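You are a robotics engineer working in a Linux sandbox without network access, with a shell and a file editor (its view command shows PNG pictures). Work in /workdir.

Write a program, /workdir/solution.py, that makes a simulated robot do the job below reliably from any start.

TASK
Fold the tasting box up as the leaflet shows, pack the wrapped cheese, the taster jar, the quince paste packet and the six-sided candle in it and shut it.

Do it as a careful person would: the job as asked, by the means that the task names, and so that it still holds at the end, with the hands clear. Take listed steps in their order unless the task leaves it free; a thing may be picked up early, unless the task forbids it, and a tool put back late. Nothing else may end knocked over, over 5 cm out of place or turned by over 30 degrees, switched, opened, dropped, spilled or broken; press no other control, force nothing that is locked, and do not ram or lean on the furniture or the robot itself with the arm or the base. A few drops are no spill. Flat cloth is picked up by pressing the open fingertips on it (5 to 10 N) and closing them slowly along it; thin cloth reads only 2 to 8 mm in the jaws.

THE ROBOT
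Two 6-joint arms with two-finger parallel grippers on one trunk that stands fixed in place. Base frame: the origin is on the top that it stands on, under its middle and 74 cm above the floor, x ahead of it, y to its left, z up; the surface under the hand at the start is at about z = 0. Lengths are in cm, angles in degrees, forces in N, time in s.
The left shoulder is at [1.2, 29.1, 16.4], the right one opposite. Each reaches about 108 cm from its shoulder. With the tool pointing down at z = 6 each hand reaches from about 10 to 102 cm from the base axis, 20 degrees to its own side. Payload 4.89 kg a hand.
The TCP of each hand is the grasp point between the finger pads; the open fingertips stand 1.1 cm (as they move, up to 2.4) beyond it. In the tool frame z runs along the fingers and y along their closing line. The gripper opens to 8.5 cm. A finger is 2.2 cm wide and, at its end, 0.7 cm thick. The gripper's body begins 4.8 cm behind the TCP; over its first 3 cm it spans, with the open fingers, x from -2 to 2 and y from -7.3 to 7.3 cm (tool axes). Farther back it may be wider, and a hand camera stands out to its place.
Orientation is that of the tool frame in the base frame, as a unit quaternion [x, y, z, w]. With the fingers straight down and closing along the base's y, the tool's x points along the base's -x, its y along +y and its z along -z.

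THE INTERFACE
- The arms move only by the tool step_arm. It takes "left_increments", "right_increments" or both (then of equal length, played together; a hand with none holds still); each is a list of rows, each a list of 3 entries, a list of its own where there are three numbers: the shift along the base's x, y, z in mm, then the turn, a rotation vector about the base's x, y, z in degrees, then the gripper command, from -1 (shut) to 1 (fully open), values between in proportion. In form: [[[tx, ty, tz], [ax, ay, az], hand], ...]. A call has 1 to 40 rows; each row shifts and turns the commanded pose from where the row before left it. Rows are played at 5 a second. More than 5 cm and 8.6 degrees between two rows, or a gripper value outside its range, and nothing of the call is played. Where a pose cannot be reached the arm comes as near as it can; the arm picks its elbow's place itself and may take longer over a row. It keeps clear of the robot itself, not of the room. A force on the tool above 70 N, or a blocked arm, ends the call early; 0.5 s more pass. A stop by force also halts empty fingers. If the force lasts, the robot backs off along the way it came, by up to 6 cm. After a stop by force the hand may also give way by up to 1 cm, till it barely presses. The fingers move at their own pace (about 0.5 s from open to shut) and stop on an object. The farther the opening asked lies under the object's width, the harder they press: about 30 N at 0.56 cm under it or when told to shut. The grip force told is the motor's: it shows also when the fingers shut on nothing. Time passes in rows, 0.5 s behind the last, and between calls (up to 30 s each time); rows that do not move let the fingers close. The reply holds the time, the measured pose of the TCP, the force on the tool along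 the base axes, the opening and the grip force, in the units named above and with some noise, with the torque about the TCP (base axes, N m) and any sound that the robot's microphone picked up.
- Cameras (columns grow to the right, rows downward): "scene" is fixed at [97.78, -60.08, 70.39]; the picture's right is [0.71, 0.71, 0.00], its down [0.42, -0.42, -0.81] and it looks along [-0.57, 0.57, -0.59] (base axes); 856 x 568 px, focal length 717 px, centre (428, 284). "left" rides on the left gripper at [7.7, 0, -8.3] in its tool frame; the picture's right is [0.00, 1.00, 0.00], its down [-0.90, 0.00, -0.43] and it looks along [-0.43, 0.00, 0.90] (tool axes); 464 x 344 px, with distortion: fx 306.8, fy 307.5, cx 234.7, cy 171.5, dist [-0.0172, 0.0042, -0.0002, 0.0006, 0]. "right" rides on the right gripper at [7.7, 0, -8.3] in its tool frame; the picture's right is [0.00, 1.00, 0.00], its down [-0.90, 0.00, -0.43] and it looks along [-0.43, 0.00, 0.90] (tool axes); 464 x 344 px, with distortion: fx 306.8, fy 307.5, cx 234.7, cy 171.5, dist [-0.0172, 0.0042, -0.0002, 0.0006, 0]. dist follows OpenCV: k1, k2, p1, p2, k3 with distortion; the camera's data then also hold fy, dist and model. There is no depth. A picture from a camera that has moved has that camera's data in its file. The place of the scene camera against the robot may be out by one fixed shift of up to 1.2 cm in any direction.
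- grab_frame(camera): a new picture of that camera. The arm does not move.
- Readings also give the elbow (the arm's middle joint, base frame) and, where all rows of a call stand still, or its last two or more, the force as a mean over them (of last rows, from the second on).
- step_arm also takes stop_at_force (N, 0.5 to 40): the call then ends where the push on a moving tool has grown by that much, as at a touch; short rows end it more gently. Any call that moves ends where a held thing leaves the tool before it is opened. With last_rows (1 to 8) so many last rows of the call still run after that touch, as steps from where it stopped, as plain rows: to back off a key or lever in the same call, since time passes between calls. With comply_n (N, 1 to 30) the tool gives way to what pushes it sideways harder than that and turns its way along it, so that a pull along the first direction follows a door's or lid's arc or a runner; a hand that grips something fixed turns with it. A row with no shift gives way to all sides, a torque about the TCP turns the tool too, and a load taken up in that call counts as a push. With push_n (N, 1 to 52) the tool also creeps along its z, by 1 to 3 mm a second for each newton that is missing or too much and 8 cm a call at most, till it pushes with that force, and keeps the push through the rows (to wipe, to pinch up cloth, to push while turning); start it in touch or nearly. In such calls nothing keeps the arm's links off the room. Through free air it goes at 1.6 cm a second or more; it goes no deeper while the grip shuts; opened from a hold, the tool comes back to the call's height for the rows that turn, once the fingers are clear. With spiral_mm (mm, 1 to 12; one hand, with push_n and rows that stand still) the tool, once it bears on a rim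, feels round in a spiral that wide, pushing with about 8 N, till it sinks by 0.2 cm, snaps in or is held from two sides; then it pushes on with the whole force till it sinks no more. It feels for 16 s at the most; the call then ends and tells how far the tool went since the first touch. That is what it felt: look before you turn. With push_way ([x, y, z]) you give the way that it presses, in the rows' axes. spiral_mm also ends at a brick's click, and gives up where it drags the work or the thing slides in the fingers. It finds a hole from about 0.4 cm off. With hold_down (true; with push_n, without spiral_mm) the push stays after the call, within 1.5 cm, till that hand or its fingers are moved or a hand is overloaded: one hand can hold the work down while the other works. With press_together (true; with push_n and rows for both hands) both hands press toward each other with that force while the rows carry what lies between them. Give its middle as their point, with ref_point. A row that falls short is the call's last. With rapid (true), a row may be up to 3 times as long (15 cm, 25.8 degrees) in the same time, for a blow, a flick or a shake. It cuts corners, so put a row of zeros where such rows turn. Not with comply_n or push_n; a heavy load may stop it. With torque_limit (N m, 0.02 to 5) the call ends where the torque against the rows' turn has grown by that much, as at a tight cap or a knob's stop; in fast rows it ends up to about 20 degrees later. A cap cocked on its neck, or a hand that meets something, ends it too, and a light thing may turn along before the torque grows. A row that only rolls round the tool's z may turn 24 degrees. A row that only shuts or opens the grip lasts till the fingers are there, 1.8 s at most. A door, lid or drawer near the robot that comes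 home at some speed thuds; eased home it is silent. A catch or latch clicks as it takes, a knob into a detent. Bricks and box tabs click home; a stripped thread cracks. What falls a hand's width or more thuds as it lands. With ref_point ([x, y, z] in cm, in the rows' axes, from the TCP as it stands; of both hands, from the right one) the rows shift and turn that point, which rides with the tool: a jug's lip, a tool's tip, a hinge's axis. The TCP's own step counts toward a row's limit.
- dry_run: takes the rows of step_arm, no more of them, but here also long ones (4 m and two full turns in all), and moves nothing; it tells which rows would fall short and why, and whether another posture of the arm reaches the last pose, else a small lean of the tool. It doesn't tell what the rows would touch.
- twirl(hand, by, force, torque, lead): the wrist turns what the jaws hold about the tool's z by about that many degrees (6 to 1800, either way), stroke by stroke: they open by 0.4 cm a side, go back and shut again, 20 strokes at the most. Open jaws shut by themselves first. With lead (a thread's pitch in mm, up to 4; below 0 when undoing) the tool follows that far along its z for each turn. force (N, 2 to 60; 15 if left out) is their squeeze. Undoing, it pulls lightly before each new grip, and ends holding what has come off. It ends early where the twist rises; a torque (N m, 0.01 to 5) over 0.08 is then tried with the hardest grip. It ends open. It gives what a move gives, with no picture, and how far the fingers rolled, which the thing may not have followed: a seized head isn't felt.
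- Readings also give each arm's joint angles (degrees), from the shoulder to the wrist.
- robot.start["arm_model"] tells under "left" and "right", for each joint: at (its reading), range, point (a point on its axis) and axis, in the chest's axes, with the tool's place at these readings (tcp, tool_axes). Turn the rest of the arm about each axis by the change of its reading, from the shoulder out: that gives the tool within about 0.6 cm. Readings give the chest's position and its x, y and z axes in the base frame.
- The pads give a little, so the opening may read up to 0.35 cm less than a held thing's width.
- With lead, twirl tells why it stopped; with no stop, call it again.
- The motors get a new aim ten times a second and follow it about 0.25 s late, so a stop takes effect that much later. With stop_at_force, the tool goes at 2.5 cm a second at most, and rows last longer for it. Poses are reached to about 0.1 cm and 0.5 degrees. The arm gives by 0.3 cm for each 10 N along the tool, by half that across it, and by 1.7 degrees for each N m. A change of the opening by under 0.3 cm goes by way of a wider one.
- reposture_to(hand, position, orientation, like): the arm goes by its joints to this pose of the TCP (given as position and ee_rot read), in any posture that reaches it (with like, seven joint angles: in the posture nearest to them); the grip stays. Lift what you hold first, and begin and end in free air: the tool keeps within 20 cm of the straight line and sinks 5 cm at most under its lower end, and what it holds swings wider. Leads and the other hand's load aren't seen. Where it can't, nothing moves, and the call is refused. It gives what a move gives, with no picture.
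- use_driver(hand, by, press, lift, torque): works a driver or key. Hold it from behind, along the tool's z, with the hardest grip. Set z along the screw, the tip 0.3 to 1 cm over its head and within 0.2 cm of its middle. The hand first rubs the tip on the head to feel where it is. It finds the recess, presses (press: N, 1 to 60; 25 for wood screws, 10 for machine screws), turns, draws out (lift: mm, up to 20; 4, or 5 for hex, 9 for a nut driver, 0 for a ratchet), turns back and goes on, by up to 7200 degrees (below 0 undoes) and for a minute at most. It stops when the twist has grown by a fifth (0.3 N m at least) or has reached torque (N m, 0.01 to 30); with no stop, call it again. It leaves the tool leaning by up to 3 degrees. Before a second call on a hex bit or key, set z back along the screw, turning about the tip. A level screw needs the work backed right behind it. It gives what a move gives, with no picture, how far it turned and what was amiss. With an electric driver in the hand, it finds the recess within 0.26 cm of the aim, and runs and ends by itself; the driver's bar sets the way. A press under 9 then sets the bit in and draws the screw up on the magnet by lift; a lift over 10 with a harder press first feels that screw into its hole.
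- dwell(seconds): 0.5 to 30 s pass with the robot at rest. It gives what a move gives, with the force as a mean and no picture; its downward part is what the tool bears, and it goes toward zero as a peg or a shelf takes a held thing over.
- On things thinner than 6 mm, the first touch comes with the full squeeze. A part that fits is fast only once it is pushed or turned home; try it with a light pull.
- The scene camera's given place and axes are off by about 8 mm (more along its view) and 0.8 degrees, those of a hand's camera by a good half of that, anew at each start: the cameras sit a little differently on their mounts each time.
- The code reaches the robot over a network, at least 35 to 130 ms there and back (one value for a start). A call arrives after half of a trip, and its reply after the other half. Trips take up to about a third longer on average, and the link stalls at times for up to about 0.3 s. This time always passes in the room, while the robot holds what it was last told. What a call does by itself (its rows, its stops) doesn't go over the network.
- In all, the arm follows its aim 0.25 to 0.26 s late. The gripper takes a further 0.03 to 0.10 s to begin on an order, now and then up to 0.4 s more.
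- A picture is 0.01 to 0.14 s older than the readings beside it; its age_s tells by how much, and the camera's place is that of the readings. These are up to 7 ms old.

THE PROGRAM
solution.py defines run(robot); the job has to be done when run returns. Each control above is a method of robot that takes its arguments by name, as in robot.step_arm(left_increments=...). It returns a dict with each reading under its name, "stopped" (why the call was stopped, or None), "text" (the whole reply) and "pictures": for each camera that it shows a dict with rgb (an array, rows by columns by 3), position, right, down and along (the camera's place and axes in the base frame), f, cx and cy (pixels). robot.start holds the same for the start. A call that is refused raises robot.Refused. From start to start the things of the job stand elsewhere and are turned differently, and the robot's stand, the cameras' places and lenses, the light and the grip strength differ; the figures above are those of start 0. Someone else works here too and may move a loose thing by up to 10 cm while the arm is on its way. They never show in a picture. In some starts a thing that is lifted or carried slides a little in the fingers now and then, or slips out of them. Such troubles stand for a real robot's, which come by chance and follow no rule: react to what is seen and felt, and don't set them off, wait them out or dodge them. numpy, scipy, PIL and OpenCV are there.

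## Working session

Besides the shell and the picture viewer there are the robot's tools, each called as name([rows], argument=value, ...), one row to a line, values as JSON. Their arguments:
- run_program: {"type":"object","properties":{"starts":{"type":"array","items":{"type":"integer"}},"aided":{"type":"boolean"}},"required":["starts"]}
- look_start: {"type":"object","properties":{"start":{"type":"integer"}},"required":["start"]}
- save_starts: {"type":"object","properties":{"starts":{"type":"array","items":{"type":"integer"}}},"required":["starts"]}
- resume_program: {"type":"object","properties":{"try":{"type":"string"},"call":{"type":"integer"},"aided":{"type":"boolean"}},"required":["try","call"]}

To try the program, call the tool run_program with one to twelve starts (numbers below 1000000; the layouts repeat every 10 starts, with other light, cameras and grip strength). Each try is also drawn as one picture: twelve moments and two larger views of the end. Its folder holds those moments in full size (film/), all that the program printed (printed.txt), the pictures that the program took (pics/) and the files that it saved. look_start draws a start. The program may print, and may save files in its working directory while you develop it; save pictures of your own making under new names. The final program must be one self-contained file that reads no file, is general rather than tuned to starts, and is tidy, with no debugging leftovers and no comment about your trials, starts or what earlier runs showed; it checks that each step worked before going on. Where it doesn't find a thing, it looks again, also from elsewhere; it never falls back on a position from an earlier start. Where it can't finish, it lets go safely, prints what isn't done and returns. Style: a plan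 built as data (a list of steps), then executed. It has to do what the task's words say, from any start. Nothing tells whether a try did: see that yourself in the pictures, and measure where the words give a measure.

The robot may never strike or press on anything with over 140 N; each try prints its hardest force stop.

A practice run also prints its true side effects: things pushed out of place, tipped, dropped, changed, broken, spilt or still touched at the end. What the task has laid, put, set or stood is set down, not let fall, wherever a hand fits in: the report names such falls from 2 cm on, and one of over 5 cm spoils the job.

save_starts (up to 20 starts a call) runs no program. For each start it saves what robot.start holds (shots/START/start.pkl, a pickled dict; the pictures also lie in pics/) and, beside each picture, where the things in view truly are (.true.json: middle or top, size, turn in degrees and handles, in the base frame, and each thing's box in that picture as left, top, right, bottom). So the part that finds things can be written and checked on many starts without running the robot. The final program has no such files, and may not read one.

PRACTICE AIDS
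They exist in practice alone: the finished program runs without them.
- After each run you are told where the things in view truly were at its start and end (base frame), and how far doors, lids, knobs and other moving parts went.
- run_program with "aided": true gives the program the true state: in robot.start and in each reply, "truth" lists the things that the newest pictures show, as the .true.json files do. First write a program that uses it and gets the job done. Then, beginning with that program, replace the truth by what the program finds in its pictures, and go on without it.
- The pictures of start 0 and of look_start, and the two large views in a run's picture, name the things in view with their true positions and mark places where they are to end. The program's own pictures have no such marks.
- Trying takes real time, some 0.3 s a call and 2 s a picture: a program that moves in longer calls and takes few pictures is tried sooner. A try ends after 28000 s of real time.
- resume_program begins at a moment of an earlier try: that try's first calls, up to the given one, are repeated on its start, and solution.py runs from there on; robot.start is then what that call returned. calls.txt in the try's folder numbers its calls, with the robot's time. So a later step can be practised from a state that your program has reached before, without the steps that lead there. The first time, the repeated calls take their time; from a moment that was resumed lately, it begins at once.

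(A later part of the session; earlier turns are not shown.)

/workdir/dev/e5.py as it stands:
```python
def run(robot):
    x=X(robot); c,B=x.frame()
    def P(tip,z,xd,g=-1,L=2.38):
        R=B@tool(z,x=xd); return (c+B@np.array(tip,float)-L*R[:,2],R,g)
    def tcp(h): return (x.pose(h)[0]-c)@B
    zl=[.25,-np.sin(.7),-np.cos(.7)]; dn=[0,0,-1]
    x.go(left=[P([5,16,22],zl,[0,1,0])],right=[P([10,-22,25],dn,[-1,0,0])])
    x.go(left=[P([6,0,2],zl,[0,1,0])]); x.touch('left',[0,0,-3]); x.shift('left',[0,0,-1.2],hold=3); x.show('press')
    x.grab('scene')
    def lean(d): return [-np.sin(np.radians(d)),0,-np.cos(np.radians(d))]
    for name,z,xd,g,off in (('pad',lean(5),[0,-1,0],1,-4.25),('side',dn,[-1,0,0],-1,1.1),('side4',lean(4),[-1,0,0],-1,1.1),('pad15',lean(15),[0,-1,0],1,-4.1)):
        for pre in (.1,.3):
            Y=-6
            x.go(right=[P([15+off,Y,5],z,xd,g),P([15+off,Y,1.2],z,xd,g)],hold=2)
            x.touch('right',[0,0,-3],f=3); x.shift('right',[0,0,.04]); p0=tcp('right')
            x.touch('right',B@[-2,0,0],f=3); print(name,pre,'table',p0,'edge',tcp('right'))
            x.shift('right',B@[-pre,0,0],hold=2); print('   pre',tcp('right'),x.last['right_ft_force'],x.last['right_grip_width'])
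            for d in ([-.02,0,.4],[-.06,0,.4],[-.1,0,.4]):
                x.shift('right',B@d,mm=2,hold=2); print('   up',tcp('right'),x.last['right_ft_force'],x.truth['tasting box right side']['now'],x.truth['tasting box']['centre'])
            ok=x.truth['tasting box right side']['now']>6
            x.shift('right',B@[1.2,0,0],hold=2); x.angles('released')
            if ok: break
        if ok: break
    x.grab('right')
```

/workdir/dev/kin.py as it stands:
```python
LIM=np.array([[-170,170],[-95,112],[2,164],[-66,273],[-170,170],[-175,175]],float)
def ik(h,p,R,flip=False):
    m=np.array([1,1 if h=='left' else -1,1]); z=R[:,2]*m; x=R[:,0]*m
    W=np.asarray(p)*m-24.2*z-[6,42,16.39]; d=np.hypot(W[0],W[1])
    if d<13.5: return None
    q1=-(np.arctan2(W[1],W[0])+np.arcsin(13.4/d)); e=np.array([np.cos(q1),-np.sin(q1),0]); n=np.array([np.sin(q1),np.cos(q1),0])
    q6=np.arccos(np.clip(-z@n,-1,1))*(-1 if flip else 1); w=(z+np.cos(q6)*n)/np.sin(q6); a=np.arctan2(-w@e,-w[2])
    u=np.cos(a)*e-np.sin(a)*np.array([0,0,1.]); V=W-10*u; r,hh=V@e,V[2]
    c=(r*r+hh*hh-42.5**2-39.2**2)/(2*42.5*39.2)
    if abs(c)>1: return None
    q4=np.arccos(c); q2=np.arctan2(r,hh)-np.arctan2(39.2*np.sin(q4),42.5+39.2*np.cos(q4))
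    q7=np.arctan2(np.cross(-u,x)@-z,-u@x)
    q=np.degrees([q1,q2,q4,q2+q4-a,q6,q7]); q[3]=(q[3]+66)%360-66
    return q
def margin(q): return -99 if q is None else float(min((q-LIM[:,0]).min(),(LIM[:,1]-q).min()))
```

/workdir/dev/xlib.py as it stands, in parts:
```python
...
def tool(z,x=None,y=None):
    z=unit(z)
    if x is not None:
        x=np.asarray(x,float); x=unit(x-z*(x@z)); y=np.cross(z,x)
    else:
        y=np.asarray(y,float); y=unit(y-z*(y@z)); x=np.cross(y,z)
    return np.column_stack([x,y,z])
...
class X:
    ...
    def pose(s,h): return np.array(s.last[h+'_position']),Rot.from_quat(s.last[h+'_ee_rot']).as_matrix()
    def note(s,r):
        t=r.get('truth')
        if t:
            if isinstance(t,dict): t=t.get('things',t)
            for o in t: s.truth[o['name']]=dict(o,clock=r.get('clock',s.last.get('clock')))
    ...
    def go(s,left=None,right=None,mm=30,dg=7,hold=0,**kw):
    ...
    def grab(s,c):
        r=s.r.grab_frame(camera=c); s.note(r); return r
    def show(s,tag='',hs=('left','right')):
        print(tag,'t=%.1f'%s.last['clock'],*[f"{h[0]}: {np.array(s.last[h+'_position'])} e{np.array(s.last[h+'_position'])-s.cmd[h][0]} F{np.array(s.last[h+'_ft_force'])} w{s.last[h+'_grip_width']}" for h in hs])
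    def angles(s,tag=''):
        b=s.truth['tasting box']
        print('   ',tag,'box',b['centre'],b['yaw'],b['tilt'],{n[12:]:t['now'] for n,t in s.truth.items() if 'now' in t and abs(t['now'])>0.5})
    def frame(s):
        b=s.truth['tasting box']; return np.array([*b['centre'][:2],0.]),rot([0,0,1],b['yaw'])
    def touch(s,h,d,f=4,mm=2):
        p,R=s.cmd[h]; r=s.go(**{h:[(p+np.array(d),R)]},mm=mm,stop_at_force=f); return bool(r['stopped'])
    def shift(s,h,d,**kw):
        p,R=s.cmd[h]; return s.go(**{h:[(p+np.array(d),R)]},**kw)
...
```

run_program(starts=[5], aided=true)

```text
start 5: the program ran to its end; ended at 130 s after 78 calls; force stops 0; side effects: tasting box is still touched; picture: runs/007_start5/film.png
truly, at the start (base frame, cm): tasting box middle [48.5, -5.1, 0.2], turned 3.0 degrees; wrapped cheese middle [56.2, -30.7, 1.4], turned 122.0 degrees; tasting box inside top [48.5, -4.9, 0.3], turned 3.0 degrees; taster jar middle [33.1, -33.2, 1.6], turned -99.0 degrees; quince paste packet middle [25.3, -18.0, 1.2], turned -149.0 degrees; six-sided candle middle [61.3, 30.1, 1.3], turned 149.0 degrees; tasting box right front ear middle [61.0, -16.6, 0.2], turned to -0.0 degrees (shut 90.0, open 0.0); tasting box inner wall middle [49.6, -23.3, 0.2], turned to -0.0 degrees (shut 90.0, open 0.0); tasting box wall top middle [49.4, -20.4, 0.2], turned to -0.0 degrees (shut 90.0, open 0.0); tasting box front wall middle [49.2, -17.4, 0.2], turned to -0.0 degrees (shut 90.0, open 0.0); tasting box right lid wing middle [57.8, 20.0, 0.2], turned to 0.0 degrees (shut 90.0, open 0.0); tasting box lid middle [47.1, 19.0, 0.2], turned to 0.0 degrees (shut 90.0, open 0.0); tasting box right back ear middle [59.6, 7.8, 0.2], turned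 to 0.0 degrees (shut 90.0, open 0.0); tasting box back wall middle [47.8, 7.2, 0.2], turned to -0.0 degrees (shut 90.0, open 0.0); tasting box right side middle [60.3, -4.4, 0.2], turned to 0.0 degrees (shut 90.0, open 0.0); tasting box lid flap middle [46.4, 30.3, 0.2], turned to 0.0 degrees (shut 90.0, open 0.0)
truly, at the end (base frame, cm): tasting box middle [47.0, -4.8, 0.2], turned 0.0 degrees; tasting box inside top [47.0, -4.6, 0.3], turned 0.0 degrees; taster jar middle [33.1, -33.2, 1.6], turned -99.0 degrees; six-sided candle middle [61.3, 30.1, 1.3], turned 149.0 degrees; tasting box right side middle [58.8, -4.8, 0.2], turned to 0.0 degrees (shut 90.0, open 0.0); tasting box right front ear middle [58.8, -17.0, 0.2], turned to 0.0 degrees (shut 90.0, open 0.0); tasting box right back ear middle [58.8, 7.5, 0.2], turned to 0.0 degrees (shut 90.0, open 0.0); tasting box back wall middle [47.0, 7.6, 0.2], turned to 0.0 degrees (shut 90.0, open 0.0); tasting box front wall middle [47.0, -17.1, 0.2], turned to -0.0 degrees (shut 90.0, open 0.0); tasting box wall top middle [47.0, -20.1, 0.2], turned to -0.0 degrees (shut 90.0, open 0.0); tasting box inner wall middle [47.0, -23.0, 0.2], turned to 0.0 degrees (shut 90.0, open 0.0); tasting box left side middle [35.2, -4.8, 0.2], turned to 0.0 degrees (shut 90.0, open 0.0); tasting box left back ear middle [35.2, 7.5, 0.2], turned to 0.0 degrees (shut 90.0, open 0.0); tasting box right lid wing middle [57.8, 19.7, 0.2], turned to 0.0 degrees (shut 90.0, open 0.0); tasting box lid middle [47.0, 19.4, 0.2], turned to -0.0 degrees (shut 90.0, open 0.0); tasting box left lid wing middle [36.2, 19.7, 0.2], turned to 0.0 degrees (shut 90.0, open 0.0)
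truly, parts that move: tasting box right front ear turns from 90 (shut) to 0 (open) degrees: -0 at the start, -0 to -0 on the way, 0 at the end; tasting box inner wall turns from 90 (shut) to 0 (open) degrees: -0 at the start, -0 to -0 on the way, 0 at the end; tasting box wall top turns from 90 (shut) to 0 (open) degrees: -0 at the start, -0 to -0 on the way, -0 at the end; tasting box front wall turns from 90 (shut) to 0 (open) degrees: -0 at the start, -0 to -0 on the way, -0 at the end; tasting box right lid wing turns from 90 (shut) to 0 (open) degrees: 0 at the start, 0 to 0 on the way, 0 at the end; tasting box lid turns from 90 (shut) to 0 (open) degrees: 0 at the start, -0.1 to 0 on the way, -0 at the end; tasting box right back ear turns from 90 (shut) to 0 (open) degrees: 0 at the start, 0 to 0.1 on the way, 0 at the end; tasting box back wall turns from 90 (shut) to 0 (open) degrees: -0 at the start, -0 to 0.1 on the way, 0 at the end
 -5.1, 0.2]
    released box [48.5, -5.1, 0.2] 3.0 0 {}
pad 0.3 table [11.03 -5.95  1.37] edge [11.02 -5.96  1.47]
   pre [10.77 -5.91  1.43] [0.3, 0.1, 1.1] 8.52
   up [10.72 -5.92  1.82] [-0.8, 0.0, -0.4] 0.1 [48.5, -5.1, 0.2]
   up [10.68 -5.99  2.2 ] [0.3, 0.1, 0.6] 0.1 [48.5, -5.1, 0.2]
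   up [10.58 -5.92  2.6 ] [0.7, 0.5, -0.5] 0.1 [48.5, -5.1, 0.2]
    released box [48.5, -5.1, 0.2] 3.0 0 {}
side 0.1 table [16.09 -6.04  2.38] edge [14.04 -6.03  2.42]
   pre [14.05 -6.02  2.41] [-0.4, 0.4, 0.9] 0.0
   up [14.   -6.06  2.82] [0.4, -0.8, 0.1] 0.0 [47.2, -4.8, 0.2]
   up [13.93 -6.04  3.18] [0.0, -0.1, 0.1] 0.0 [47.2, -4.8, 0.2]
   up [13.79 -6.04  3.57] [0.8, 0.3, -0.3] 0.0 [47.2, -4.8, 0.2]
    released box [47.2, -4.8, 0.2] 1.0 0 {}
side 0.3 table [16.11 -6.    2.39] edge [14.09 -6.02  2.47]
   pre [13.79 -6.    2.44] [-0.2, -0.4, -0.2] 0.0
   up [13.77 -6.01  2.8 ] [0.3, 0.1, -0.1] 0.0 [47.0, -4.8, 0.2]
   up [13.75 -6.    3.24] [-0.3, 0.5, -0.9] 0.0 [47.0, -4.8, 0.2]
   up [13.68 -5.95  3.59] [0.2, 0.9, 1.2] 0.0 [47.0, -4.8, 0.2]
    released box [47.0, -4.8, 0.2] 0.0 0 {}
side4 0.1 table [16.23 -6.03  2.33] edge [15.16 -6.07  2.4 ]
   pre [15.09 -5.98  2.4 ] [0.0, -0.3, -0.3] 0.0
   up [15.04 -6.04  2.74] [0.6, 0.3, 0.3] 0.0 [47.0, -4.8, 0.2]
   up [15.03 -6.07  3.17] [-0.1, -0.5, 0.0] 0.0 [47.0, -4.8, 0.2]
   up [14.97 -6.    3.57] [-1.2, 0.1, -0.2] 0.0 [47.0, -4.8, 0.2]
    released box [47.0, -4.8, 0.2] 0.0 0 {}
side4 0.3 table [16.29 -5.99  2.33] edge [15.33 -6.    2.39]
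   pre [15.14 -5.96  2.41] [1.3, 0.1, 2.7] 0.0
   up [15.05 -5.93  2.76] [0.0, 0.3, 0.3] 0.0 [47.0, -4.8, 0.2]
   up [14.92 -5.97  3.08] [1.0, 1.2, 0.7] 0.0 [47.0, -4.8, 0.2]
   up [14.88 -5.96  3.52] [0.3, -0.4, 1.2] 0.0 [47.0, -4.8, 0.2]
    released box [47.0, -4.8, 0.2] 0.0 0 {}
pad15 0.1 table [11.51 -5.91  0.55] edge [11.35 -5.96  0.51]
   pre [11.34 -5.96  0.5 ] [5.0, 1.6, -1.9] 8.53
   up [11.33 -5.99  0.68] [6.2, 1.8, -6.3] 0.0 [47.0, -4.8, 0.2]
   up [11.33 -6.01  0.92] [10.3, 0.5, -9.8] 0.0 [47.0, -4.8, 0.2]
   up [11.33 -6.06  1.22] [14.2, 0.6, -12.8] 0.0 [47.0, -4.8, 0.2]
    released box [47.0, -4.8, 0.2] 0.0 0 {}
pad15 0.3 table [11.47 -6.03  0.5 ] edge [11.36 -6.05  0.43]
   pre [11.33 -6.03  0.41] [9.6, -1.2, -2.8] 8.5
   up [11.34 -6.03  0.44] [16.0, 2.8, -12.6] 0.0 [47.0, -4.8, 0.2]
   up [11.36 -6.05  0.62] [21.2, 2.4, -20.5] 0.0 [47.0, -4.8, 0.2]
   up [11.37 -6.1   1.06] [20.5, 1.2, -18.8] 0.0 [47.0, -4.8, 0.2]
    released box [47.0, -4.8, 0.2] 0.0 0 {}
```

```bash
cd /workdir; head -9 runs/007_start5/printed.txt | cut -c1-220; python3 - <<'E'
from PIL import Image
import glob
f=sorted(glob.glob('runs/007_start5/film/*.png'))
W=Image.new('RGB',(1300,900))
for j,x in enumerate([f[1],f[4],f[6]]): W.paste(Image.open(x).crop((200,0,633,300*1+100)).resize((650,600),Image.LANCZOS).crop((0,150,650,600)),((j%2)*650,(j//2)*450))
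W.paste(Image.open(sorted(glob.glob('runs/007_start5/pics/*right.png'))[-1]).resize((607,450)),(650,450))
W.save('v/a.png');print(f)
E
```

```text
press t=9.6 l: [53.8  -3.2   2.68] e[0.   0.01 1.08] F[-4.2  1.4 25.6] w0.0 r: [ 59.54 -26.49  27.31] e[-0.1   0.06 -0.07] F[ 0.4 -0.1  0.6] w0.01
pad 0.1 table [11.04 -6.02  1.38] edge [11.06 -6.03  1.36]
   pre [10.92 -6.04  1.48] [-0.1, 0.4, -0.3] 8.52
   up [10.91 -6.04  1.83] [-0.3, 0.3, -0.4] 0.1 [48.5, -5.1, 0.2]
   up [10.87 -6.    2.24] [0.0, 0.3, -0.2] 0.1 [48.5, -5.1, 0.2]
   up [10.79 -5.97  2.67] [-0.6, -0.2, -0.5] 0.1 [48.5, -5.1, 0.2]
    released box [48.5, -5.1, 0.2] 3.0 0 {}
pad 0.3 table [11.03 -5.95  1.37] edge [11.02 -5.96  1.47]
   pre [10.77 -5.91  1.43] [0.3, 0.1, 1.1] 8.52
['runs/007_start5/film/00_0s.png', 'runs/007_start5/film/01_10s.png', 'runs/007_start5/film/02_23s.png', 'runs/007_start5/film/03_37s.png', 'runs/007_start5/film/04_49s.png', 'runs/007_start5/film/05_60s.png', 'runs/007_start5/film/06_73s.png', 'runs/007_start5/film/07_84s.png', 'runs/007_start5/film/08_95s.png', 'runs/007_start5/film/09_109s.png', 'runs/007_start5/film/10_121s.png', 'runs/007_start5/film/11_130s.png']
```

View /workdir/v/a.png

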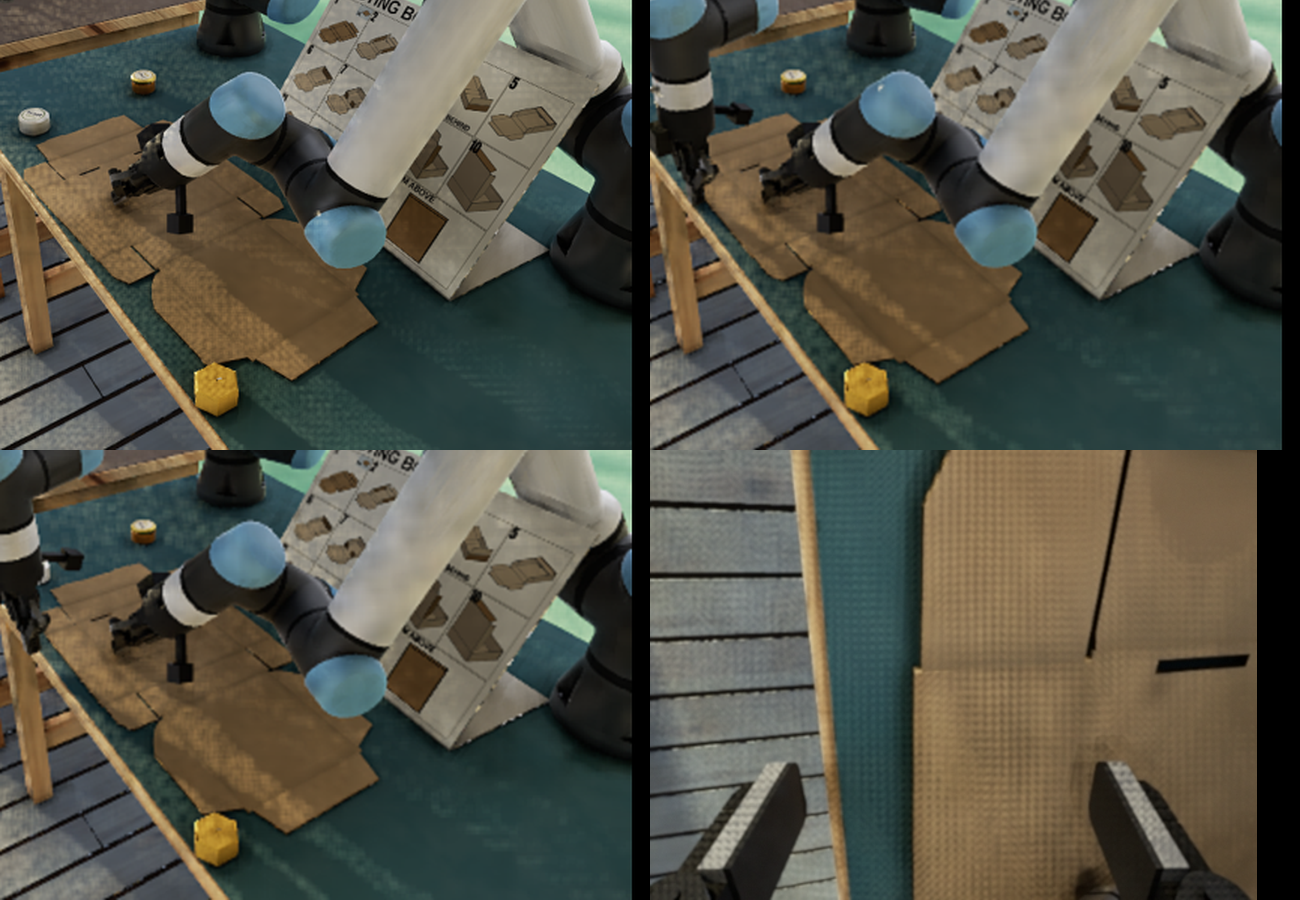

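```bash
cd /workdir; python3 - <<'E'
s=open('dev/e5.py').read()
s=s.replace("""x.shift('left',[0,0,-1.2],hold=3); x.show('press')
    x.grab('scene')""","""x.shift('left',[0,0,-.3],hold=3); x.show('press')
    x.shift('left',[-3,0,0],mm=5,hold=2); x.show('drag'); x.angles(); c,B=x.frame()
    x.shift('left',[0,0,0],hold=4,push_n=25,hold_down=True); x.show('hold')
    x.grab('scene')""").replace("zl=[.25,-np.sin(.7),-np.cos(.7)]","zl=[.2,-np.sin(.6),-np.cos(.6)]").replace("zl,[0,1,0]","zl,[-1,0,0]")
s=s.replace("x.last['right_grip_width'])","x.last['left_ft_force'])")
open('dev/e5.py','w').write(s)
E
cat dev/xlib.py dev/e5.py > solution.py
```

```text
(no output)
```

run_program(starts=[5], aided=true)

```text
start 5: the program ran to its end; ended at 43 s after 26 calls; force stops 0; side effects: tasting box is still touched; picture: runs/008_start5/film.png
truly, at the start (base frame, cm): tasting box middle [48.5, -5.1, 0.2], turned 3.0 degrees; wrapped cheese middle [56.2, -30.7, 1.4], turned 122.0 degrees; tasting box inside top [48.5, -4.9, 0.3], turned 3.0 degrees; taster jar middle [33.1, -33.2, 1.6], turned -99.0 degrees; quince paste packet middle [25.3, -18.0, 1.2], turned -149.0 degrees; six-sided candle middle [61.3, 30.1, 1.3], turned 149.0 degrees; tasting box right front ear middle [61.0, -16.6, 0.2], turned to -0.0 degrees (shut 90.0, open 0.0); tasting box inner wall middle [49.6, -23.3, 0.2], turned to -0.0 degrees (shut 90.0, open 0.0); tasting box wall top middle [49.4, -20.4, 0.2], turned to -0.0 degrees (shut 90.0, open 0.0); tasting box front wall middle [49.2, -17.4, 0.2], turned to -0.0 degrees (shut 90.0, open 0.0); tasting box right lid wing middle [57.8, 20.0, 0.2], turned to 0.0 degrees (shut 90.0, open 0.0); tasting box lid middle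 [47.1, 19.0, 0.2], turned to 0.0 degrees (shut 90.0, open 0.0); tasting box right back ear middle [59.6, 7.8, 0.2], turned to 0.0 degrees (shut 90.0, open 0.0); tasting box back wall middle [47.8, 7.2, 0.2], turned to -0.0 degrees (shut 90.0, open 0.0); tasting box right side middle [60.3, -4.4, 0.2], turned to 0.0 degrees (shut 90.0, open 0.0); tasting box lid flap middle [46.4, 30.3, 0.2], turned to 0.0 degrees (shut 90.0, open 0.0)
truly, at the end (base frame, cm): tasting box middle [46.6, -5.5, 0.2], turned 2.0 degrees; wrapped cheese middle [56.2, -30.7, 1.4], turned 122.0 degrees; tasting box inside top [46.6, -5.3, 0.3], turned 2.0 degrees; taster jar middle [33.1, -33.2, 1.6], turned -99.0 degrees; six-sided candle middle [61.3, 30.1, 1.3], turned 149.0 degrees; tasting box right side middle [58.4, -5.0, 0.2], turned to 0.0 degrees (shut 90.0, open 0.0); tasting box right front ear middle [58.9, -17.3, 0.2], turned to 0.0 degrees (shut 90.0, open 0.0); tasting box back wall middle [46.1, 6.8, 0.2], turned to 0.1 degrees (shut 90.0, open 0.0); tasting box front wall middle [47.1, -17.8, 0.2], turned to 0.1 degrees (shut 90.0, open 0.0); tasting box right back ear middle [57.9, 7.2, 0.2], turned to 0.1 degrees (shut 90.0, open 0.0); tasting box wall top middle [47.2, -20.8, 0.2], turned to -0.0 degrees (shut 90.0, open 0.0); tasting box left side middle [34.8, -6.0, 0.2], turned to 0.1 degrees (shut 90.0, open 0.0); tasting box inner wall middle [47.3, -23.8, 0.2], turned to -0.0 degrees (shut 90.0, open 0.0); tasting box left back ear middle [34.3, 6.2, 0.2], turned to 0.1 degrees (shut 90.0, open 0.0); tasting box lid middle [45.6, 18.6, 0.2], turned to -0.1 degrees (shut 90.0, open 0.0); tasting box right lid wing middle [56.4, 19.4, 0.2], turned to 0.0 degrees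 (shut 90.0, open 0.0)
truly, parts that move: tasting box right front ear turns from 90 (shut) to 0 (open) degrees: -0 at the start, -0 to -0 on the way, 0 at the end; tasting box inner wall turns from 90 (shut) to 0 (open) degrees: -0 at the start, -0 to -0 on the way, -0 at the end; tasting box wall top turns from 90 (shut) to 0 (open) degrees: -0 at the start, -0 to -0 on the way, -0 at the end; tasting box front wall turns from 90 (shut) to 0 (open) degrees: -0 at the start, -0 to 0.1 on the way, 0.1 at the end; tasting box right lid wing turns from 90 (shut) to 0 (open) degrees: 0 at the start, 0 to 0 on the way, 0 at the end; tasting box lid turns from 90 (shut) to 0 (open) degrees: 0 at the start, -0.1 to 0 on the way, -0.1 at the end; tasting box right back ear turns from 90 (shut) to 0 (open) degrees: 0 at the start, 0 to 0.1 on the way, 0.1 at the end; tasting box back wall turns from 90 (shut) to 0 (open) degrees: -0 at the start, -0 to 0.1 on the way, 0.1 at the end
press t=8.0 l: [53.88 -3.44  2.51] e[ 0.01 -0.01  0.22] F[-0.1 -0.3  5.8] w0.0 r: [ 59.47 -26.52  27.29] e[-0.17  0.03 -0.09] F[ 0.4 -0.7 -0.4] w0.01
drag t=10.2 l: [51.01 -3.45  2.51] e[ 0.14 -0.02  0.22] F[2.3 1.1 7. ] w0.0 r: [ 59.47 -26.52  27.28] e[-0.17  0.03 -0.1 ] F[ 0.  -0.5 -0.5] w0.01
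     box [46.5, -5.2, 0.2] 3.0 0 {}
hold t=11.8 l: [51.12 -3.69  2.45] e[ 0.25 -0.26  0.16] F[-3.5  8.5 22.5] w0.0 r: [ 59.47 -26.52  27.3 ] e[-0.17  0.03 -0.08] F[ 0.1  0.1 -0.6] w0.01
pad 0.1 table [10.84 -5.98  1.54] edge [10.31 -5.93  1.56]
   pre [10.29 -5.92  1.57] [2.4, -0.9, 0.1] [-2.5, 8.3, 25.2]
   up [10.24 -5.95  1.92] [3.8, 0.6, -1.9] 4.9 [46.6, -5.4, 0.2]
   up [10.14 -5.96  2.36] [0.1, 0.4, -0.4] 0.7 [46.6, -5.4, 0.2]
   up [10.03 -5.88  2.71] [0.0, 0.8, 0.8] 0.7 [46.6, -5.5, 0.2]
    released box [46.6, -5.5, 0.2] 3.0 0 {'right side': 0.7}
pad 0.3 table [10.97 -5.97  1.52] edge [10.29 -5.98  1.53]
   pre [10.25 -6.01  1.63] [6.8, -0.5, 1.5] [-2.1, 5.2, 24.7]
   up [10.23 -5.99  1.95] [6.9, 0.9, -1.9] 5.8 [46.6, -5.5, 0.2]
   up [10.16 -6.01  2.29] [6.8, -0.5, -1.7] 9.6 [46.6, -5.5, 0.2]
   up [10.08 -6.02  2.63] [7.7, -1.1, -1.9] 13.6 [46.6, -5.5, 0.2]
    released box [46.6, -5.5, 0.2] 2.0 0 {}
```

```bash
cd /workdir
cat > dev/e6.py <<'E'
def run(robot):
    x=X(robot); c,B=x.frame()
    def P(tip,z,xd,g=-1,L=2.38):
        R=B@tool(z,x=xd); return (c+B@np.array(tip,float)-L*R[:,2],R,g)
    zl=[.2,-np.sin(.6),-np.cos(.6)]; dn=[0,0,-1]
    x.go(left=[P([5,16,22],zl,[-1,0,0])],right=[P([10,-22,25],dn,[-1,0,0])])
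    x.go(left=[P([2,1,2],zl,[-1,0,0])]); x.touch('left',[0,0,-3]); x.shift('left',[0,0,-.3],hold=1)
    x.shift('left',[-3,0,0],mm=5,hold=2); x.show('drag'); x.angles(); c,B=x.frame()
    x.shift('left',[0,0,0],hold=4,push_n=25,hold_down=True,push_way=[0,0,-1]); x.show('hold')
    x.grab('scene')
    Y=-6
    def F(u,zz,al):  # inner tip edge of the outer finger at (hinge+u, zz), leaning out by al
        a=np.radians(al); R=B@tool([-np.sin(a),0,-np.cos(a)],x=[0,-1,0]); out=B@[np.cos(a),0,-np.sin(a)]
        return (c+B@[9.12+u,Y,zz]-4.25*out-1.1*R[:,2],R,1)
    def tip():
        p,R=x.pose('right'); o=R[:,1]*np.sign(R[:,1]@B[:,0]); return (p+4.25*o+1.1*R[:,2]-c)@B-[9.12,0,0]
    def log(t):
        print(t,tip(),np.array(x.last['right_ft_force'])@B,x.truth['tasting box right side']['now'],x.truth['tasting box']['tilt'])
    x.go(right=[F(6.1,5,5),F(6.1,.8,5)],hold=1); x.touch('right',[0,0,-2],f=3); log('table'); z0=tip()[2]
    x.shift('right',[0,0,.04]); x.touch('right',B@[-2,0,0],f=3); log('edge'); u0=tip()[0]
    L=5.35; du=u0-L-.3
    def stick(t):
        al=5+t*.4; r=np.radians(t); a=np.radians(al)
        return F(du+L*np.cos(r)+.15*np.sin(r)+.3*(1-np.cos(r)),z0+L*np.sin(r)-.3*np.sin(r),al)
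    for t in (0,10,20,30,40):
        x.go(right=[stick(b) for b in np.arange(max(0,t-7.5),t+1,2.5)],hold=3); log(f'stick{t}')
    def push(t,gap=0):
        r=np.radians(t); al=20
        if t<70:
            cu,cz=L*np.cos(r)+.15*np.sin(r),.15+L*np.sin(r)-.15*np.cos(r); d=np.interp(t,[40,70],[.6,1.5]); a=np.radians(al)
            return F(cu-d*np.sin(a)+u0-L,cz-d*np.cos(a),al)
        return F(3.85*np.cos(r)+.15*np.sin(r)+u0-L,.15+3.85*np.sin(r)-.15*np.cos(r),al)
    cur=40
    for t,back in ((60,20),(90,35),(120,50),(150,70),(172,80)):
        for b in range(cur+10,t+10,10):
            x.go(right=[push(min(b,t)-5),push(min(b,t))],hold=2); log(f'push{b}')
        for b in range(t-15,back-15,-15):
            x.go(right=[push(b+10),push(b+5),push(b)],hold=2); log(f'back{b}')
        cur=b
    for k in range(2): x.note(robot.dwell(seconds=15)); x.angles('15s')
    x.grab('right')
E
cat dev/xlib.py dev/e6.py > solution.py
```

```text
(no output)
```

run_program(starts=[5], aided=true)

```text
start 5: the program ran to its end; ended at 159 s after 86 calls; force stops 0; side effects: tasting box is still touched; picture: runs/009_start5/film.png
truly, at the start (base frame, cm): tasting box middle [48.5, -5.1, 0.2], turned 3.0 degrees; wrapped cheese middle [56.2, -30.7, 1.4], turned 122.0 degrees; tasting box inside top [48.5, -4.9, 0.3], turned 3.0 degrees; taster jar middle [33.1, -33.2, 1.6], turned -99.0 degrees; quince paste packet middle [25.3, -18.0, 1.2], turned -149.0 degrees; six-sided candle middle [61.3, 30.1, 1.3], turned 149.0 degrees; tasting box right front ear middle [61.0, -16.6, 0.2], turned to -0.0 degrees (shut 90.0, open 0.0); tasting box inner wall middle [49.6, -23.3, 0.2], turned to -0.0 degrees (shut 90.0, open 0.0); tasting box wall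 top middle [49.4, -20.4, 0.2], turned to -0.0 degrees (shut 90.0, open 0.0); tasting box front wall middle [49.2, -17.4, 0.2], turned to -0.0 degrees (shut 90.0, open 0.0); tasting box right lid wing middle [57.8, 20.0, 0.2], turned to 0.0 degrees (shut 90.0, open 0.0); tasting box lid middle [47.1, 19.0, 0.2], turned to 0.0 degrees (shut 90.0, open 0.0); tasting box right back ear middle [59.6, 7.8, 0.2], turned to 0.0 degrees (shut 90.0, open 0.0); tasting box back wall middle [47.8, 7.2, 0.2], turned to -0.0 degrees (shut 90.0, open 0.0); tasting box right side middle [60.3, -4.4, 0.2], turned to 0.0 degrees (shut 90.0, open 0.0); tasting box lid flap middle [46.4, 30.3, 0.2], turned to 0.0 degrees (shut 90.0, open 0.0)
truly, at the end (base frame, cm): tasting box middle [46.3, -5.2, 0.2], turned 2.0 degrees; wrapped cheese middle [56.2, -30.7, 1.4], turned 122.0 degrees; tasting box inside top [46.3, -5.1, 0.3], turned 2.0 degrees; taster jar middle [33.1, -33.2, 1.6], turned -99.0 degrees; six-sided candle middle [61.3, 30.1, 1.3], turned 149.0 degrees; tasting box right side middle [58.1, -4.7, 0.2], turned to 0.1 degrees (shut 90.0, open 0.0); tasting box right front ear middle [58.7, -17.0, 0.2], turned to -0.0 degrees (shut 90.0, open 0.0); tasting box back wall middle [45.8, 7.1, 0.2], turned to 0.1 degrees (shut 90.0, open 0.0); tasting box front wall middle [46.9, -17.5, 0.2], turned to -0.0 degrees (shut 90.0, open 0.0); tasting box left side middle [34.5, -5.7, 0.2], turned to 0.2 degrees (shut 90.0, open 0.0); tasting box wall top middle [47.0, -20.5, 0.2], turned to -0.0 degrees (shut 90.0, open 0.0); tasting box right back ear middle [57.6, 7.5, 0.2], turned to 0.1 degrees (shut 90.0, open 0.0); tasting box inner wall middle [47.1, -23.5, 0.2], turned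 to -0.0 degrees (shut 90.0, open 0.0); tasting box left back ear middle [34.0, 6.5, 0.2], turned to 0.1 degrees (shut 90.0, open 0.0); tasting box left front ear middle [35.1, -18.0, 0.2], turned to -0.0 degrees (shut 90.0, open 0.0); tasting box lid middle [45.3, 18.9, 0.2], turned to -0.0 degrees (shut 90.0, open 0.0)
truly, parts that move: tasting box right front ear turns from 90 (shut) to 0 (open) degrees: -0 at the start, -0 to -0 on the way, -0 at the end; tasting box inner wall turns from 90 (shut) to 0 (open) degrees: -0 at the start, -0 to -0 on the way, -0 at the end; tasting box wall top turns from 90 (shut) to 0 (open) degrees: -0 at the start, -0 to -0 on the way, -0 at the end; tasting box front wall turns from 90 (shut) to 0 (open) degrees: -0 at the start, -0 to -0 on the way, -0 at the end; tasting box right lid wing turns from 90 (shut) to 0 (open) degrees: 0 at the start, 0 to 0 on the way, 0 at the end; tasting box lid turns from 90 (shut) to 0 (open) degrees: 0 at the start, -0.1 to 0 on the way, -0 at the end; tasting box right back ear turns from 90 (shut) to 0 (open) degrees: 0 at the start, 0 to 0.1 on the way, 0.1 at the end; tasting box back wall turns from 90 (shut) to 0 (open) degrees: -0 at the start, -0 to 0.1 on the way, 0.1 at the end
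7] [0.53 0.47 0.1 ] 0.0 0
push90 [-0.04 -5.94  3.98] [-0.4   0.02  0.  ] 0.0 0
push100 [-0.66 -5.96  3.98] [ 0.24  0.69 -0.4 ] 0.0 0
push110 [-1.31 -5.95  3.84] [1.02 0.45 0.  ] 0.0 0
push120 [-1.97 -5.95  3.48] [ 0.28 -0.32  0.5 ] 0.0 0
back105 [-1.04 -5.99  3.9 ] [-0.2   0.01 -0.1 ] 0.0 0
back90 [ 0.01 -5.92  3.94] [-0.76  0.74 -1.2 ] 0.1 0
back75 [ 0.98 -5.93  3.78] [-0.49  0.23 -0.2 ] 0.1 0
back60 [ 2.26 -5.98  3.48] [-0.21 -0.19 -0.3 ] 0.1 0
back45 [ 3.46 -5.98  3.11] [-0.26  0.81  0.7 ] 0.1 0
push55 [ 2.7  -6.02  3.43] [ 0.53  0.57 -0.5 ] 0.1 0
push65 [ 1.85 -5.96  3.71] [-1.2   0.06  0.2 ] 0.1 0
push75 [ 0.99 -5.94  3.82] [-0.48  0.43 -0.2 ] 0.1 0
push85 [ 0.31 -5.98  3.98] [-0.29  0.22 -0.9 ] 0.1 0
push95 [-0.33 -5.93  4.01] [ 0.01  0.2  -0.2 ] 0.1 0
push105 [-1.04 -5.92  3.91] [-0.06 -1.1  -0.4 ] 0.1 0
push115 [-1.62 -5.92  3.78] [-0.08  0.3  -0.8 ] 0.1 0
push125 [-2.26 -5.94  3.4 ] [ 0.19 -0.11 -0.5 ] 0.1 0
push135 [-2.82 -5.95  2.95] [-0.49  0.23  0.  ] 0.1 0
push145 [-3.21 -6.    2.5 ] [-0.22 -0.29 -0.5 ] 0.1 0
push155 [-3.44 -5.93  2.2 ] [-0.02 -0.3   0.  ] 0.1 0
back135 [-2.8  -5.96  2.97] [0.42 0.28 0.1 ] 0.1 0
back120 [-1.95 -5.92  3.54] [-0.21 -0.19 -0.1 ] 0.1 0
back105 [-1.05 -5.98  3.89] [ 1.11  0.24 -1.  ] 0.1 0
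back90 [-0.03 -5.96  3.94] [0.02 0.4  0.3 ] 0.1 0
back75 [ 0.96 -5.96  3.85] [-0.27  0.52 -0.1 ] 0.1 0
back60 [ 2.23 -5.94  3.59] [-0.73 -0.56 -0.9 ] 0.1 0
push70 [ 1.28 -5.93  3.68] [-0.61 -0.27  0.8 ] 0.1 0
push80 [ 0.67 -5.91  3.87] [ 1.25 -1.07 -0.3 ] 0.1 0
push90 [ 0.06 -5.93  4.  ] [ 0.68 -0.34 -0.1 ] 0.1 0
push100 [-0.66 -5.94  3.96] [-0.51 -0.17 -1.4 ] 0.1 0
push110 [-1.32 -5.97  3.79] [ 0.91  0.15 -0.4 ] 0.1 0
push120 [-1.93 -5.95  3.56] [0.42 0.28 0.  ] 0.1 0
push130 [-2.49 -5.98  3.17] [-0.1   0.01  0.7 ] 0.1 0
push140 [-2.98 -5.98  2.73] [-0.08  0.3  -0.6 ] 0.1 0
push150 [-3.41 -5.97  2.2 ] [0.02 0.4  0.5 ] 0.1 0
push160 [-3.7  -6.03  1.61] [ 0.19 -0.21  0.2 ] 0.1 0
push170 [-3.9  -5.94  0.97] [-0.04 -0.7   0.8 ] 0.1 0
push180 [-3.91 -5.95  0.83] [-0.56  0.83 -0.4 ] 0.1 0
back157 [-3.68 -5.97  1.75] [ 0.68 -0.44  0.7 ] 0.1 0
back142 [-3.08 -5.99  2.57] [ 0.29 -0.12  0.7 ] 0.1 0
back127 [-2.38 -5.93  3.28] [-0.08  0.3   0.1 ] 0.1 0
back112 [-1.49 -5.9   3.75] [-0.96  0.75 -0.4 ] 0.1 0
back97 [-0.48 -5.99  3.96] [-0.13 -0.49  0.1 ] 0.1 0
back82 [ 0.6  -5.96  3.88] [ 0.19 -0.21  0.1 ] 0.1 0
back67 [ 1.6  -5.97  3.73] [-0.02 -0.3  -0.3 ] 0.1 0
    15s box [46.3, -5.2, 0.2] 2.0 0 {}
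    15s box [46.3, -5.2, 0.2] 2.0 0 {}
```

```bash
cd /workdir; cat $(ls -d runs/* | tail -1)/printed.txt | head -42 | cut -c1-150
```

```text
drag t=9.8 l: [46.95 -2.61  2.51] e[ 0.14 -0.01  0.22] F[3.  1.3 7.3] w0.0 r: [ 59.5  -26.52  27.26] e[-0.14  0.03 -0.12] F[ 0.4  0.1 -0.3] w0.01
     box [46.4, -5.2, 0.2] 3.0 0 {}
hold t=11.4 l: [46.94 -2.59  2.43] e[0.13 0.01 0.14] F[ 0.8  0.9 25.9] w0.0 r: [ 59.5  -26.52  27.28] e[-0.14  0.03 -0.1 ] F[-0.7 -0.3 -0.9] w0.01
table [ 6.1  -5.99  0.05] [-0.48  0.33  0.3 ] 0.1 0
edge [ 5.21 -5.95  0.05] [ 1.41  0.13 -1.2 ] 0.9 0
stick0 [ 5.15 -5.95  0.23] [ 7.44  0.61 -1.  ] 2.6 0
stick10 [ 5.04 -6.03  0.92] [ 3.95  0.89 -1.8 ] 8.7 0
stick20 [ 4.67 -6.01  1.8 ] [-0.12 -0.39 -0.4 ] 0.0 0
stick30 [ 4.31 -5.91  2.58] [-0.01 -0.2   0.7 ] 0.0 0
stick40 [ 3.82 -5.92  3.3 ] [ 0.91  0.15 -0.7 ] 0.0 0
push50 [ 3.11 -5.92  3.31] [-0.38  0.42 -0.1 ] 0.0 0
push60 [ 2.24 -5.85  3.57] [-0.22 -0.39  0.2 ] 0.0 0
back45 [ 3.42 -5.91  3.1 ] [-0.13 -0.59 -0.6 ] 0.0 0
back30 [ 4.37 -5.9   2.11] [ 0.53  0.57 -0.2 ] 0.0 0
back15 [ 4.83 -5.93  0.82] [-0.09  0.11 -0.1 ] 0.0 0
push25 [ 4.51 -5.91  1.74] [0.34 0.78 0.1 ] 0.0 0
push35 [ 4.06 -5.9   2.51] [1.11 0.24 0.3 ] 0.0 0
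push45 [ 3.43 -5.96  3.1 ] [-0.19  0.11  1.  ] 0.0 0
push55 [ 2.7  -5.99  3.39] [-0.82 -0.36  0.3 ] 0.0 0
push65 [ 1.76 -5.93  3.7 ] [ 0.3  -0.02  1.  ] 0.0 0
push75 [ 1.01 -5.9   3.82] [0.02 0.4  1.1 ] 0.0 0
push85 [ 0.35 -6.    3.93] [-0.08  0.4   0.  ] 0.0 0
push95 [ 0.02 -5.99  3.95] [-0.53 -0.47 -0.9 ] 0.0 0
back75 [ 0.98 -5.93  3.83] [-0.27  0.61 -0.3 ] 0.0 0
back60 [ 2.25 -5.92  3.55] [ 0.98 -0.35 -0.4 ] 0.0 0
back45 [ 3.46 -5.93  3.13] [-0.82 -0.36 -0.3 ] 0.0 0
back30 [ 4.33 -5.99  2.09] [-0.07  0.5  -1.2 ] 0.0 0
push40 [ 3.82 -5.91  2.96] [ 0.29 -0.22 -0.4 ] 0.0 0
push50 [ 3.07 -5.94  3.28] [-0.01 -0.1  -0.1 ] 0.0 0
push60 [ 2.21 -5.96  3.56] [-0.17  0.61 -0.3 ] 0.0 0
push70 [ 1.32 -5.88  3.67] [-0.2  -0.09 -0.5 ] 0.0 0
push80 [ 0.63 -5.93  3.87] [0.53 0.47 0.1 ] 0.0 0
push90 [-0.04 -5.94  3.98] [-0.4   0.02  0.  ] 0.0 0
push100 [-0.66 -5.96  3.98] [ 0.24  0.69 -0.4 ] 0.0 0
push110 [-1.31 -5.95  3.84] [1.02 0.45 0.  ] 0.0 0
push120 [-1.97 -5.95  3.48] [ 0.28 -0.32  0.5 ] 0.0 0
back105 [-1.04 -5.99  3.9 ] [-0.2   0.01 -0.1 ] 0.0 0
back90 [ 0.01 -5.92  3.94] [-0.76  0.74 -1.2 ] 0.1 0
back75 [ 0.98 -5.93  3.78] [-0.49  0.23 -0.2 ] 0.1 0
back60 [ 2.26 -5.98  3.48] [-0.21 -0.19 -0.3 ] 0.1 0
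back45 [ 3.46 -5.98  3.11] [-0.26  0.81  0.7 ] 0.1 0
push55 [ 2.7  -6.02  3.43] [ 0.53  0.57 -0.5 ] 0.1 0
```

```bash
cd /workdir; python3 - <<'E'
s=open('dev/e6.py').read()
a=s.index("    L=5.35; du"); b=s.index("    def push(")
s=s[:a]+"""    L=5.3; r0=u0-.45; t0=np.degrees((z0-.15)/r0)
    def stick(t):
        r=np.radians(t+t0); return F(r0*np.cos(r),.15+r0*np.sin(r),5)
    now=lambda: x.truth['tasting box right side']['now']
    for t in (0,15,30,45,60):
        x.go(right=[stick(b) for b in np.arange(max(0,t-12),t+1,3)],hold=2); log(f'stick{t}')
    x.go(right=[F(4,6.5,5),F(6.5,5,5),F(6.5,.5,20)],hold=2); log('free')
    if now()<8: return
    u0=L
"""+s[b:]
s=s.replace("    cur=40\n","    cur=int(now()//10*10-10)\n")
s=s.replace("""        for b in range(cur+10,t+10,10):
            x.go(right=[push(min(b,t)-5),push(min(b,t))],hold=2); log(f'push{b}')
        for b in range(t-15,back-15,-15):
            x.go(right=[push(b+10),push(b+5),push(b)],hold=2); log(f'back{b}')
        cur=b""","""        x.go(right=[push(b) for b in range(cur,t+1,4)],hold=4); log(f'push{t}')
        cur=t-12; x.go(right=[push(b) for b in range(t,cur-1,-4)],hold=4); log(f'back{cur}')
        x.go(right=[push(b) for b in range(cur,back-1,-4)],hold=2); log(f'back{back}'); cur=back""")
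s=s.replace("(60,20),(90,35),(120,50),(150,70),(172,80)","(60,20),(92,32),(120,52),(152,72),(172,80)").replace("[40,70],[.6,1.5]","[20,70],[1,1.5]")
open('dev/e6.py','w').write(s)
E
cat dev/xlib.py dev/e6.py > solution.py
```

```text
(no output)
```

run_program(starts=[5], aided=true)

```text
start 5: the program ran to its end; ended at 31 s after 17 calls; force stops 0; side effects: tasting box is still touched; picture: runs/010_start5/film.png
truly, at the start (base frame, cm): tasting box middle [48.5, -5.1, 0.2], turned 3.0 degrees; wrapped cheese middle [56.2, -30.7, 1.4], turned 122.0 degrees; tasting box inside top [48.5, -4.9, 0.3], turned 3.0 degrees; taster jar middle [33.1, -33.2, 1.6], turned -99.0 degrees; quince paste packet middle [25.3, -18.0, 1.2], turned -149.0 degrees; six-sided candle middle [61.3, 30.1, 1.3], turned 149.0 degrees; tasting box right front ear middle [61.0, -16.6, 0.2], turned to -0.0 degrees (shut 90.0, open 0.0); tasting box inner wall middle [49.6, -23.3, 0.2], turned to -0.0 degrees (shut 90.0, open 0.0); tasting box wall top middle [49.4, -20.4, 0.2], turned to -0.0 degrees (shut 90.0, open 0.0); tasting box front wall middle [49.2, -17.4, 0.2], turned to -0.0 degrees (shut 90.0, open 0.0); tasting box right lid wing middle [57.8, 20.0, 0.2], turned to 0.0 degrees (shut 90.0, open 0.0); tasting box lid middle [47.1, 19.0, 0.2], turned to 0.0 degrees (shut 90.0, open 0.0); tasting box right back ear middle [59.6, 7.8, 0.2], turned to 0.0 degrees (shut 90.0, open 0.0); tasting box back wall middle [47.8, 7.2, 0.2], turned to -0.0 degrees (shut 90.0, open 0.0); tasting box right side middle [60.3, -4.4, 0.2], turned to 0.0 degrees (shut 90.0, open 0.0); tasting box lid flap middle [46.4, 30.3, 0.2], turned to 0.0 degrees (shut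 90.0, open 0.0)
truly, at the end (base frame, cm): tasting box middle [46.3, -5.2, 0.2], turned 2.0 degrees; tasting box inside top [46.3, -5.0, 0.3], turned 2.0 degrees; taster jar middle [33.1, -33.2, 1.6], turned -99.0 degrees; six-sided candle middle [61.3, 30.1, 1.3], turned 149.0 degrees; tasting box right front ear middle [58.6, -16.9, 0.2], turned to 0.0 degrees (shut 90.0, open 0.0); tasting box right side middle [58.1, -4.7, 0.2], turned to 0.0 degrees (shut 90.0, open 0.0); tasting box back wall middle [45.8, 7.1, 0.2], turned to 0.0 degrees (shut 90.0, open 0.0); tasting box left side middle [34.5, -5.7, 0.2], turned to 0.1 degrees (shut 90.0, open 0.0); tasting box front wall middle [46.9, -17.5, 0.2], turned to 0.0 degrees (shut 90.0, open 0.0); tasting box right back ear middle [57.6, 7.5, 0.2], turned to 0.1 degrees (shut 90.0, open 0.0); tasting box wall top middle [47.0, -20.5, 0.2], turned to -0.0 degrees (shut 90.0, open 0.0); tasting box left back ear middle [34.0, 6.6, 0.2], turned to 0.1 degrees (shut 90.0, open 0.0); tasting box inner wall middle [47.1, -23.4, 0.2], turned to -0.0 degrees (shut 90.0, open 0.0); tasting box left front ear middle [35.1, -17.9, 0.2], turned to -0.0 degrees (shut 90.0, open 0.0); tasting box lid middle [45.3, 18.9, 0.2], turned to -0.0 degrees (shut 90.0, open 0.0); tasting box right lid wing middle [56.1, 19.7, 0.2], turned to 0.0 degrees (shut 90.0, open 0.0)
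truly, parts that move: tasting box right front ear turns from 90 (shut) to 0 (open) degrees: -0 at the start, -0 to -0 on the way, 0 at the end; tasting box inner wall turns from 90 (shut) to 0 (open) degrees: -0 at the start, -0 to -0 on the way, -0 at the end; tasting box wall top turns from 90 (shut) to 0 (open) degrees: -0 at the start, -0 to -0 on the way, -0 at the end; tasting box front wall turns from 90 (shut) to 0 (open) degrees: -0 at the start, -0 to -0 on the way, 0 at the end; tasting box right lid wing turns from 90 (shut) to 0 (open) degrees: 0 at the start, 0 to 0 on the way, 0 at the end; tasting box lid turns from 90 (shut) to 0 (open) degrees: 0 at the start, 0 to 0 on the way, -0 at the end; tasting box right back ear turns from 90 (shut) to 0 (open) degrees: 0 at the start, 0 to 0.1 on the way, 0.1 at the end; tasting box back wall turns from 90 (shut) to 0 (open) degrees: -0 at the start, -0 to 0.1 on the way, 0 at the end
drag t=9.8 l: [46.94 -2.63  2.51] e[ 0.12 -0.01  0.22] F[2.6 0.8 6.3] w0.0 r: [ 59.47 -26.52  27.28] e[-0.17  0.03 -0.1 ] F[ 0.2  0.7 -0.1] w0.01
     box [46.4, -5.2, 0.2] 2.0 0 {}
hold t=11.4 l: [46.92 -2.6   2.44] e[0.1  0.02 0.15] F[-1.7  2.2 24.7] w0.0 r: [ 59.47 -26.52  27.3 ] e[-0.17  0.03 -0.08] F[ 0.1 -0.3 -0.6] w0.01
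table [ 6.01 -6.01  0.03] [-0.71 -0.38 -0.2 ] 0.1 0
edge [ 5.3  -5.94  0.12] [0.32 0.69 0.  ] 0.4 0
stick0 [ 5.09 -6.02  0.24] [3.54 0.98 4.4 ] -0.0 0
stick15 [ 4.76 -6.06  1.15] [ 0.58 -0.62  0.6 ] 0.0 0
stick30 [ 4.28 -5.99  2.38] [-0.2  -0.09  0.4 ] 0.0 0
stick45 [ 3.55 -6.03  3.35] [ 0.72  0.68 -0.5 ] 0.0 0
stick60 [ 2.58 -6.05  4.16] [0.73 0.88 0.2 ] 0.0 0
free [ 6.39 -6.05  0.5 ] [-0.31 -0.39  0.4 ] 0.0 0
```

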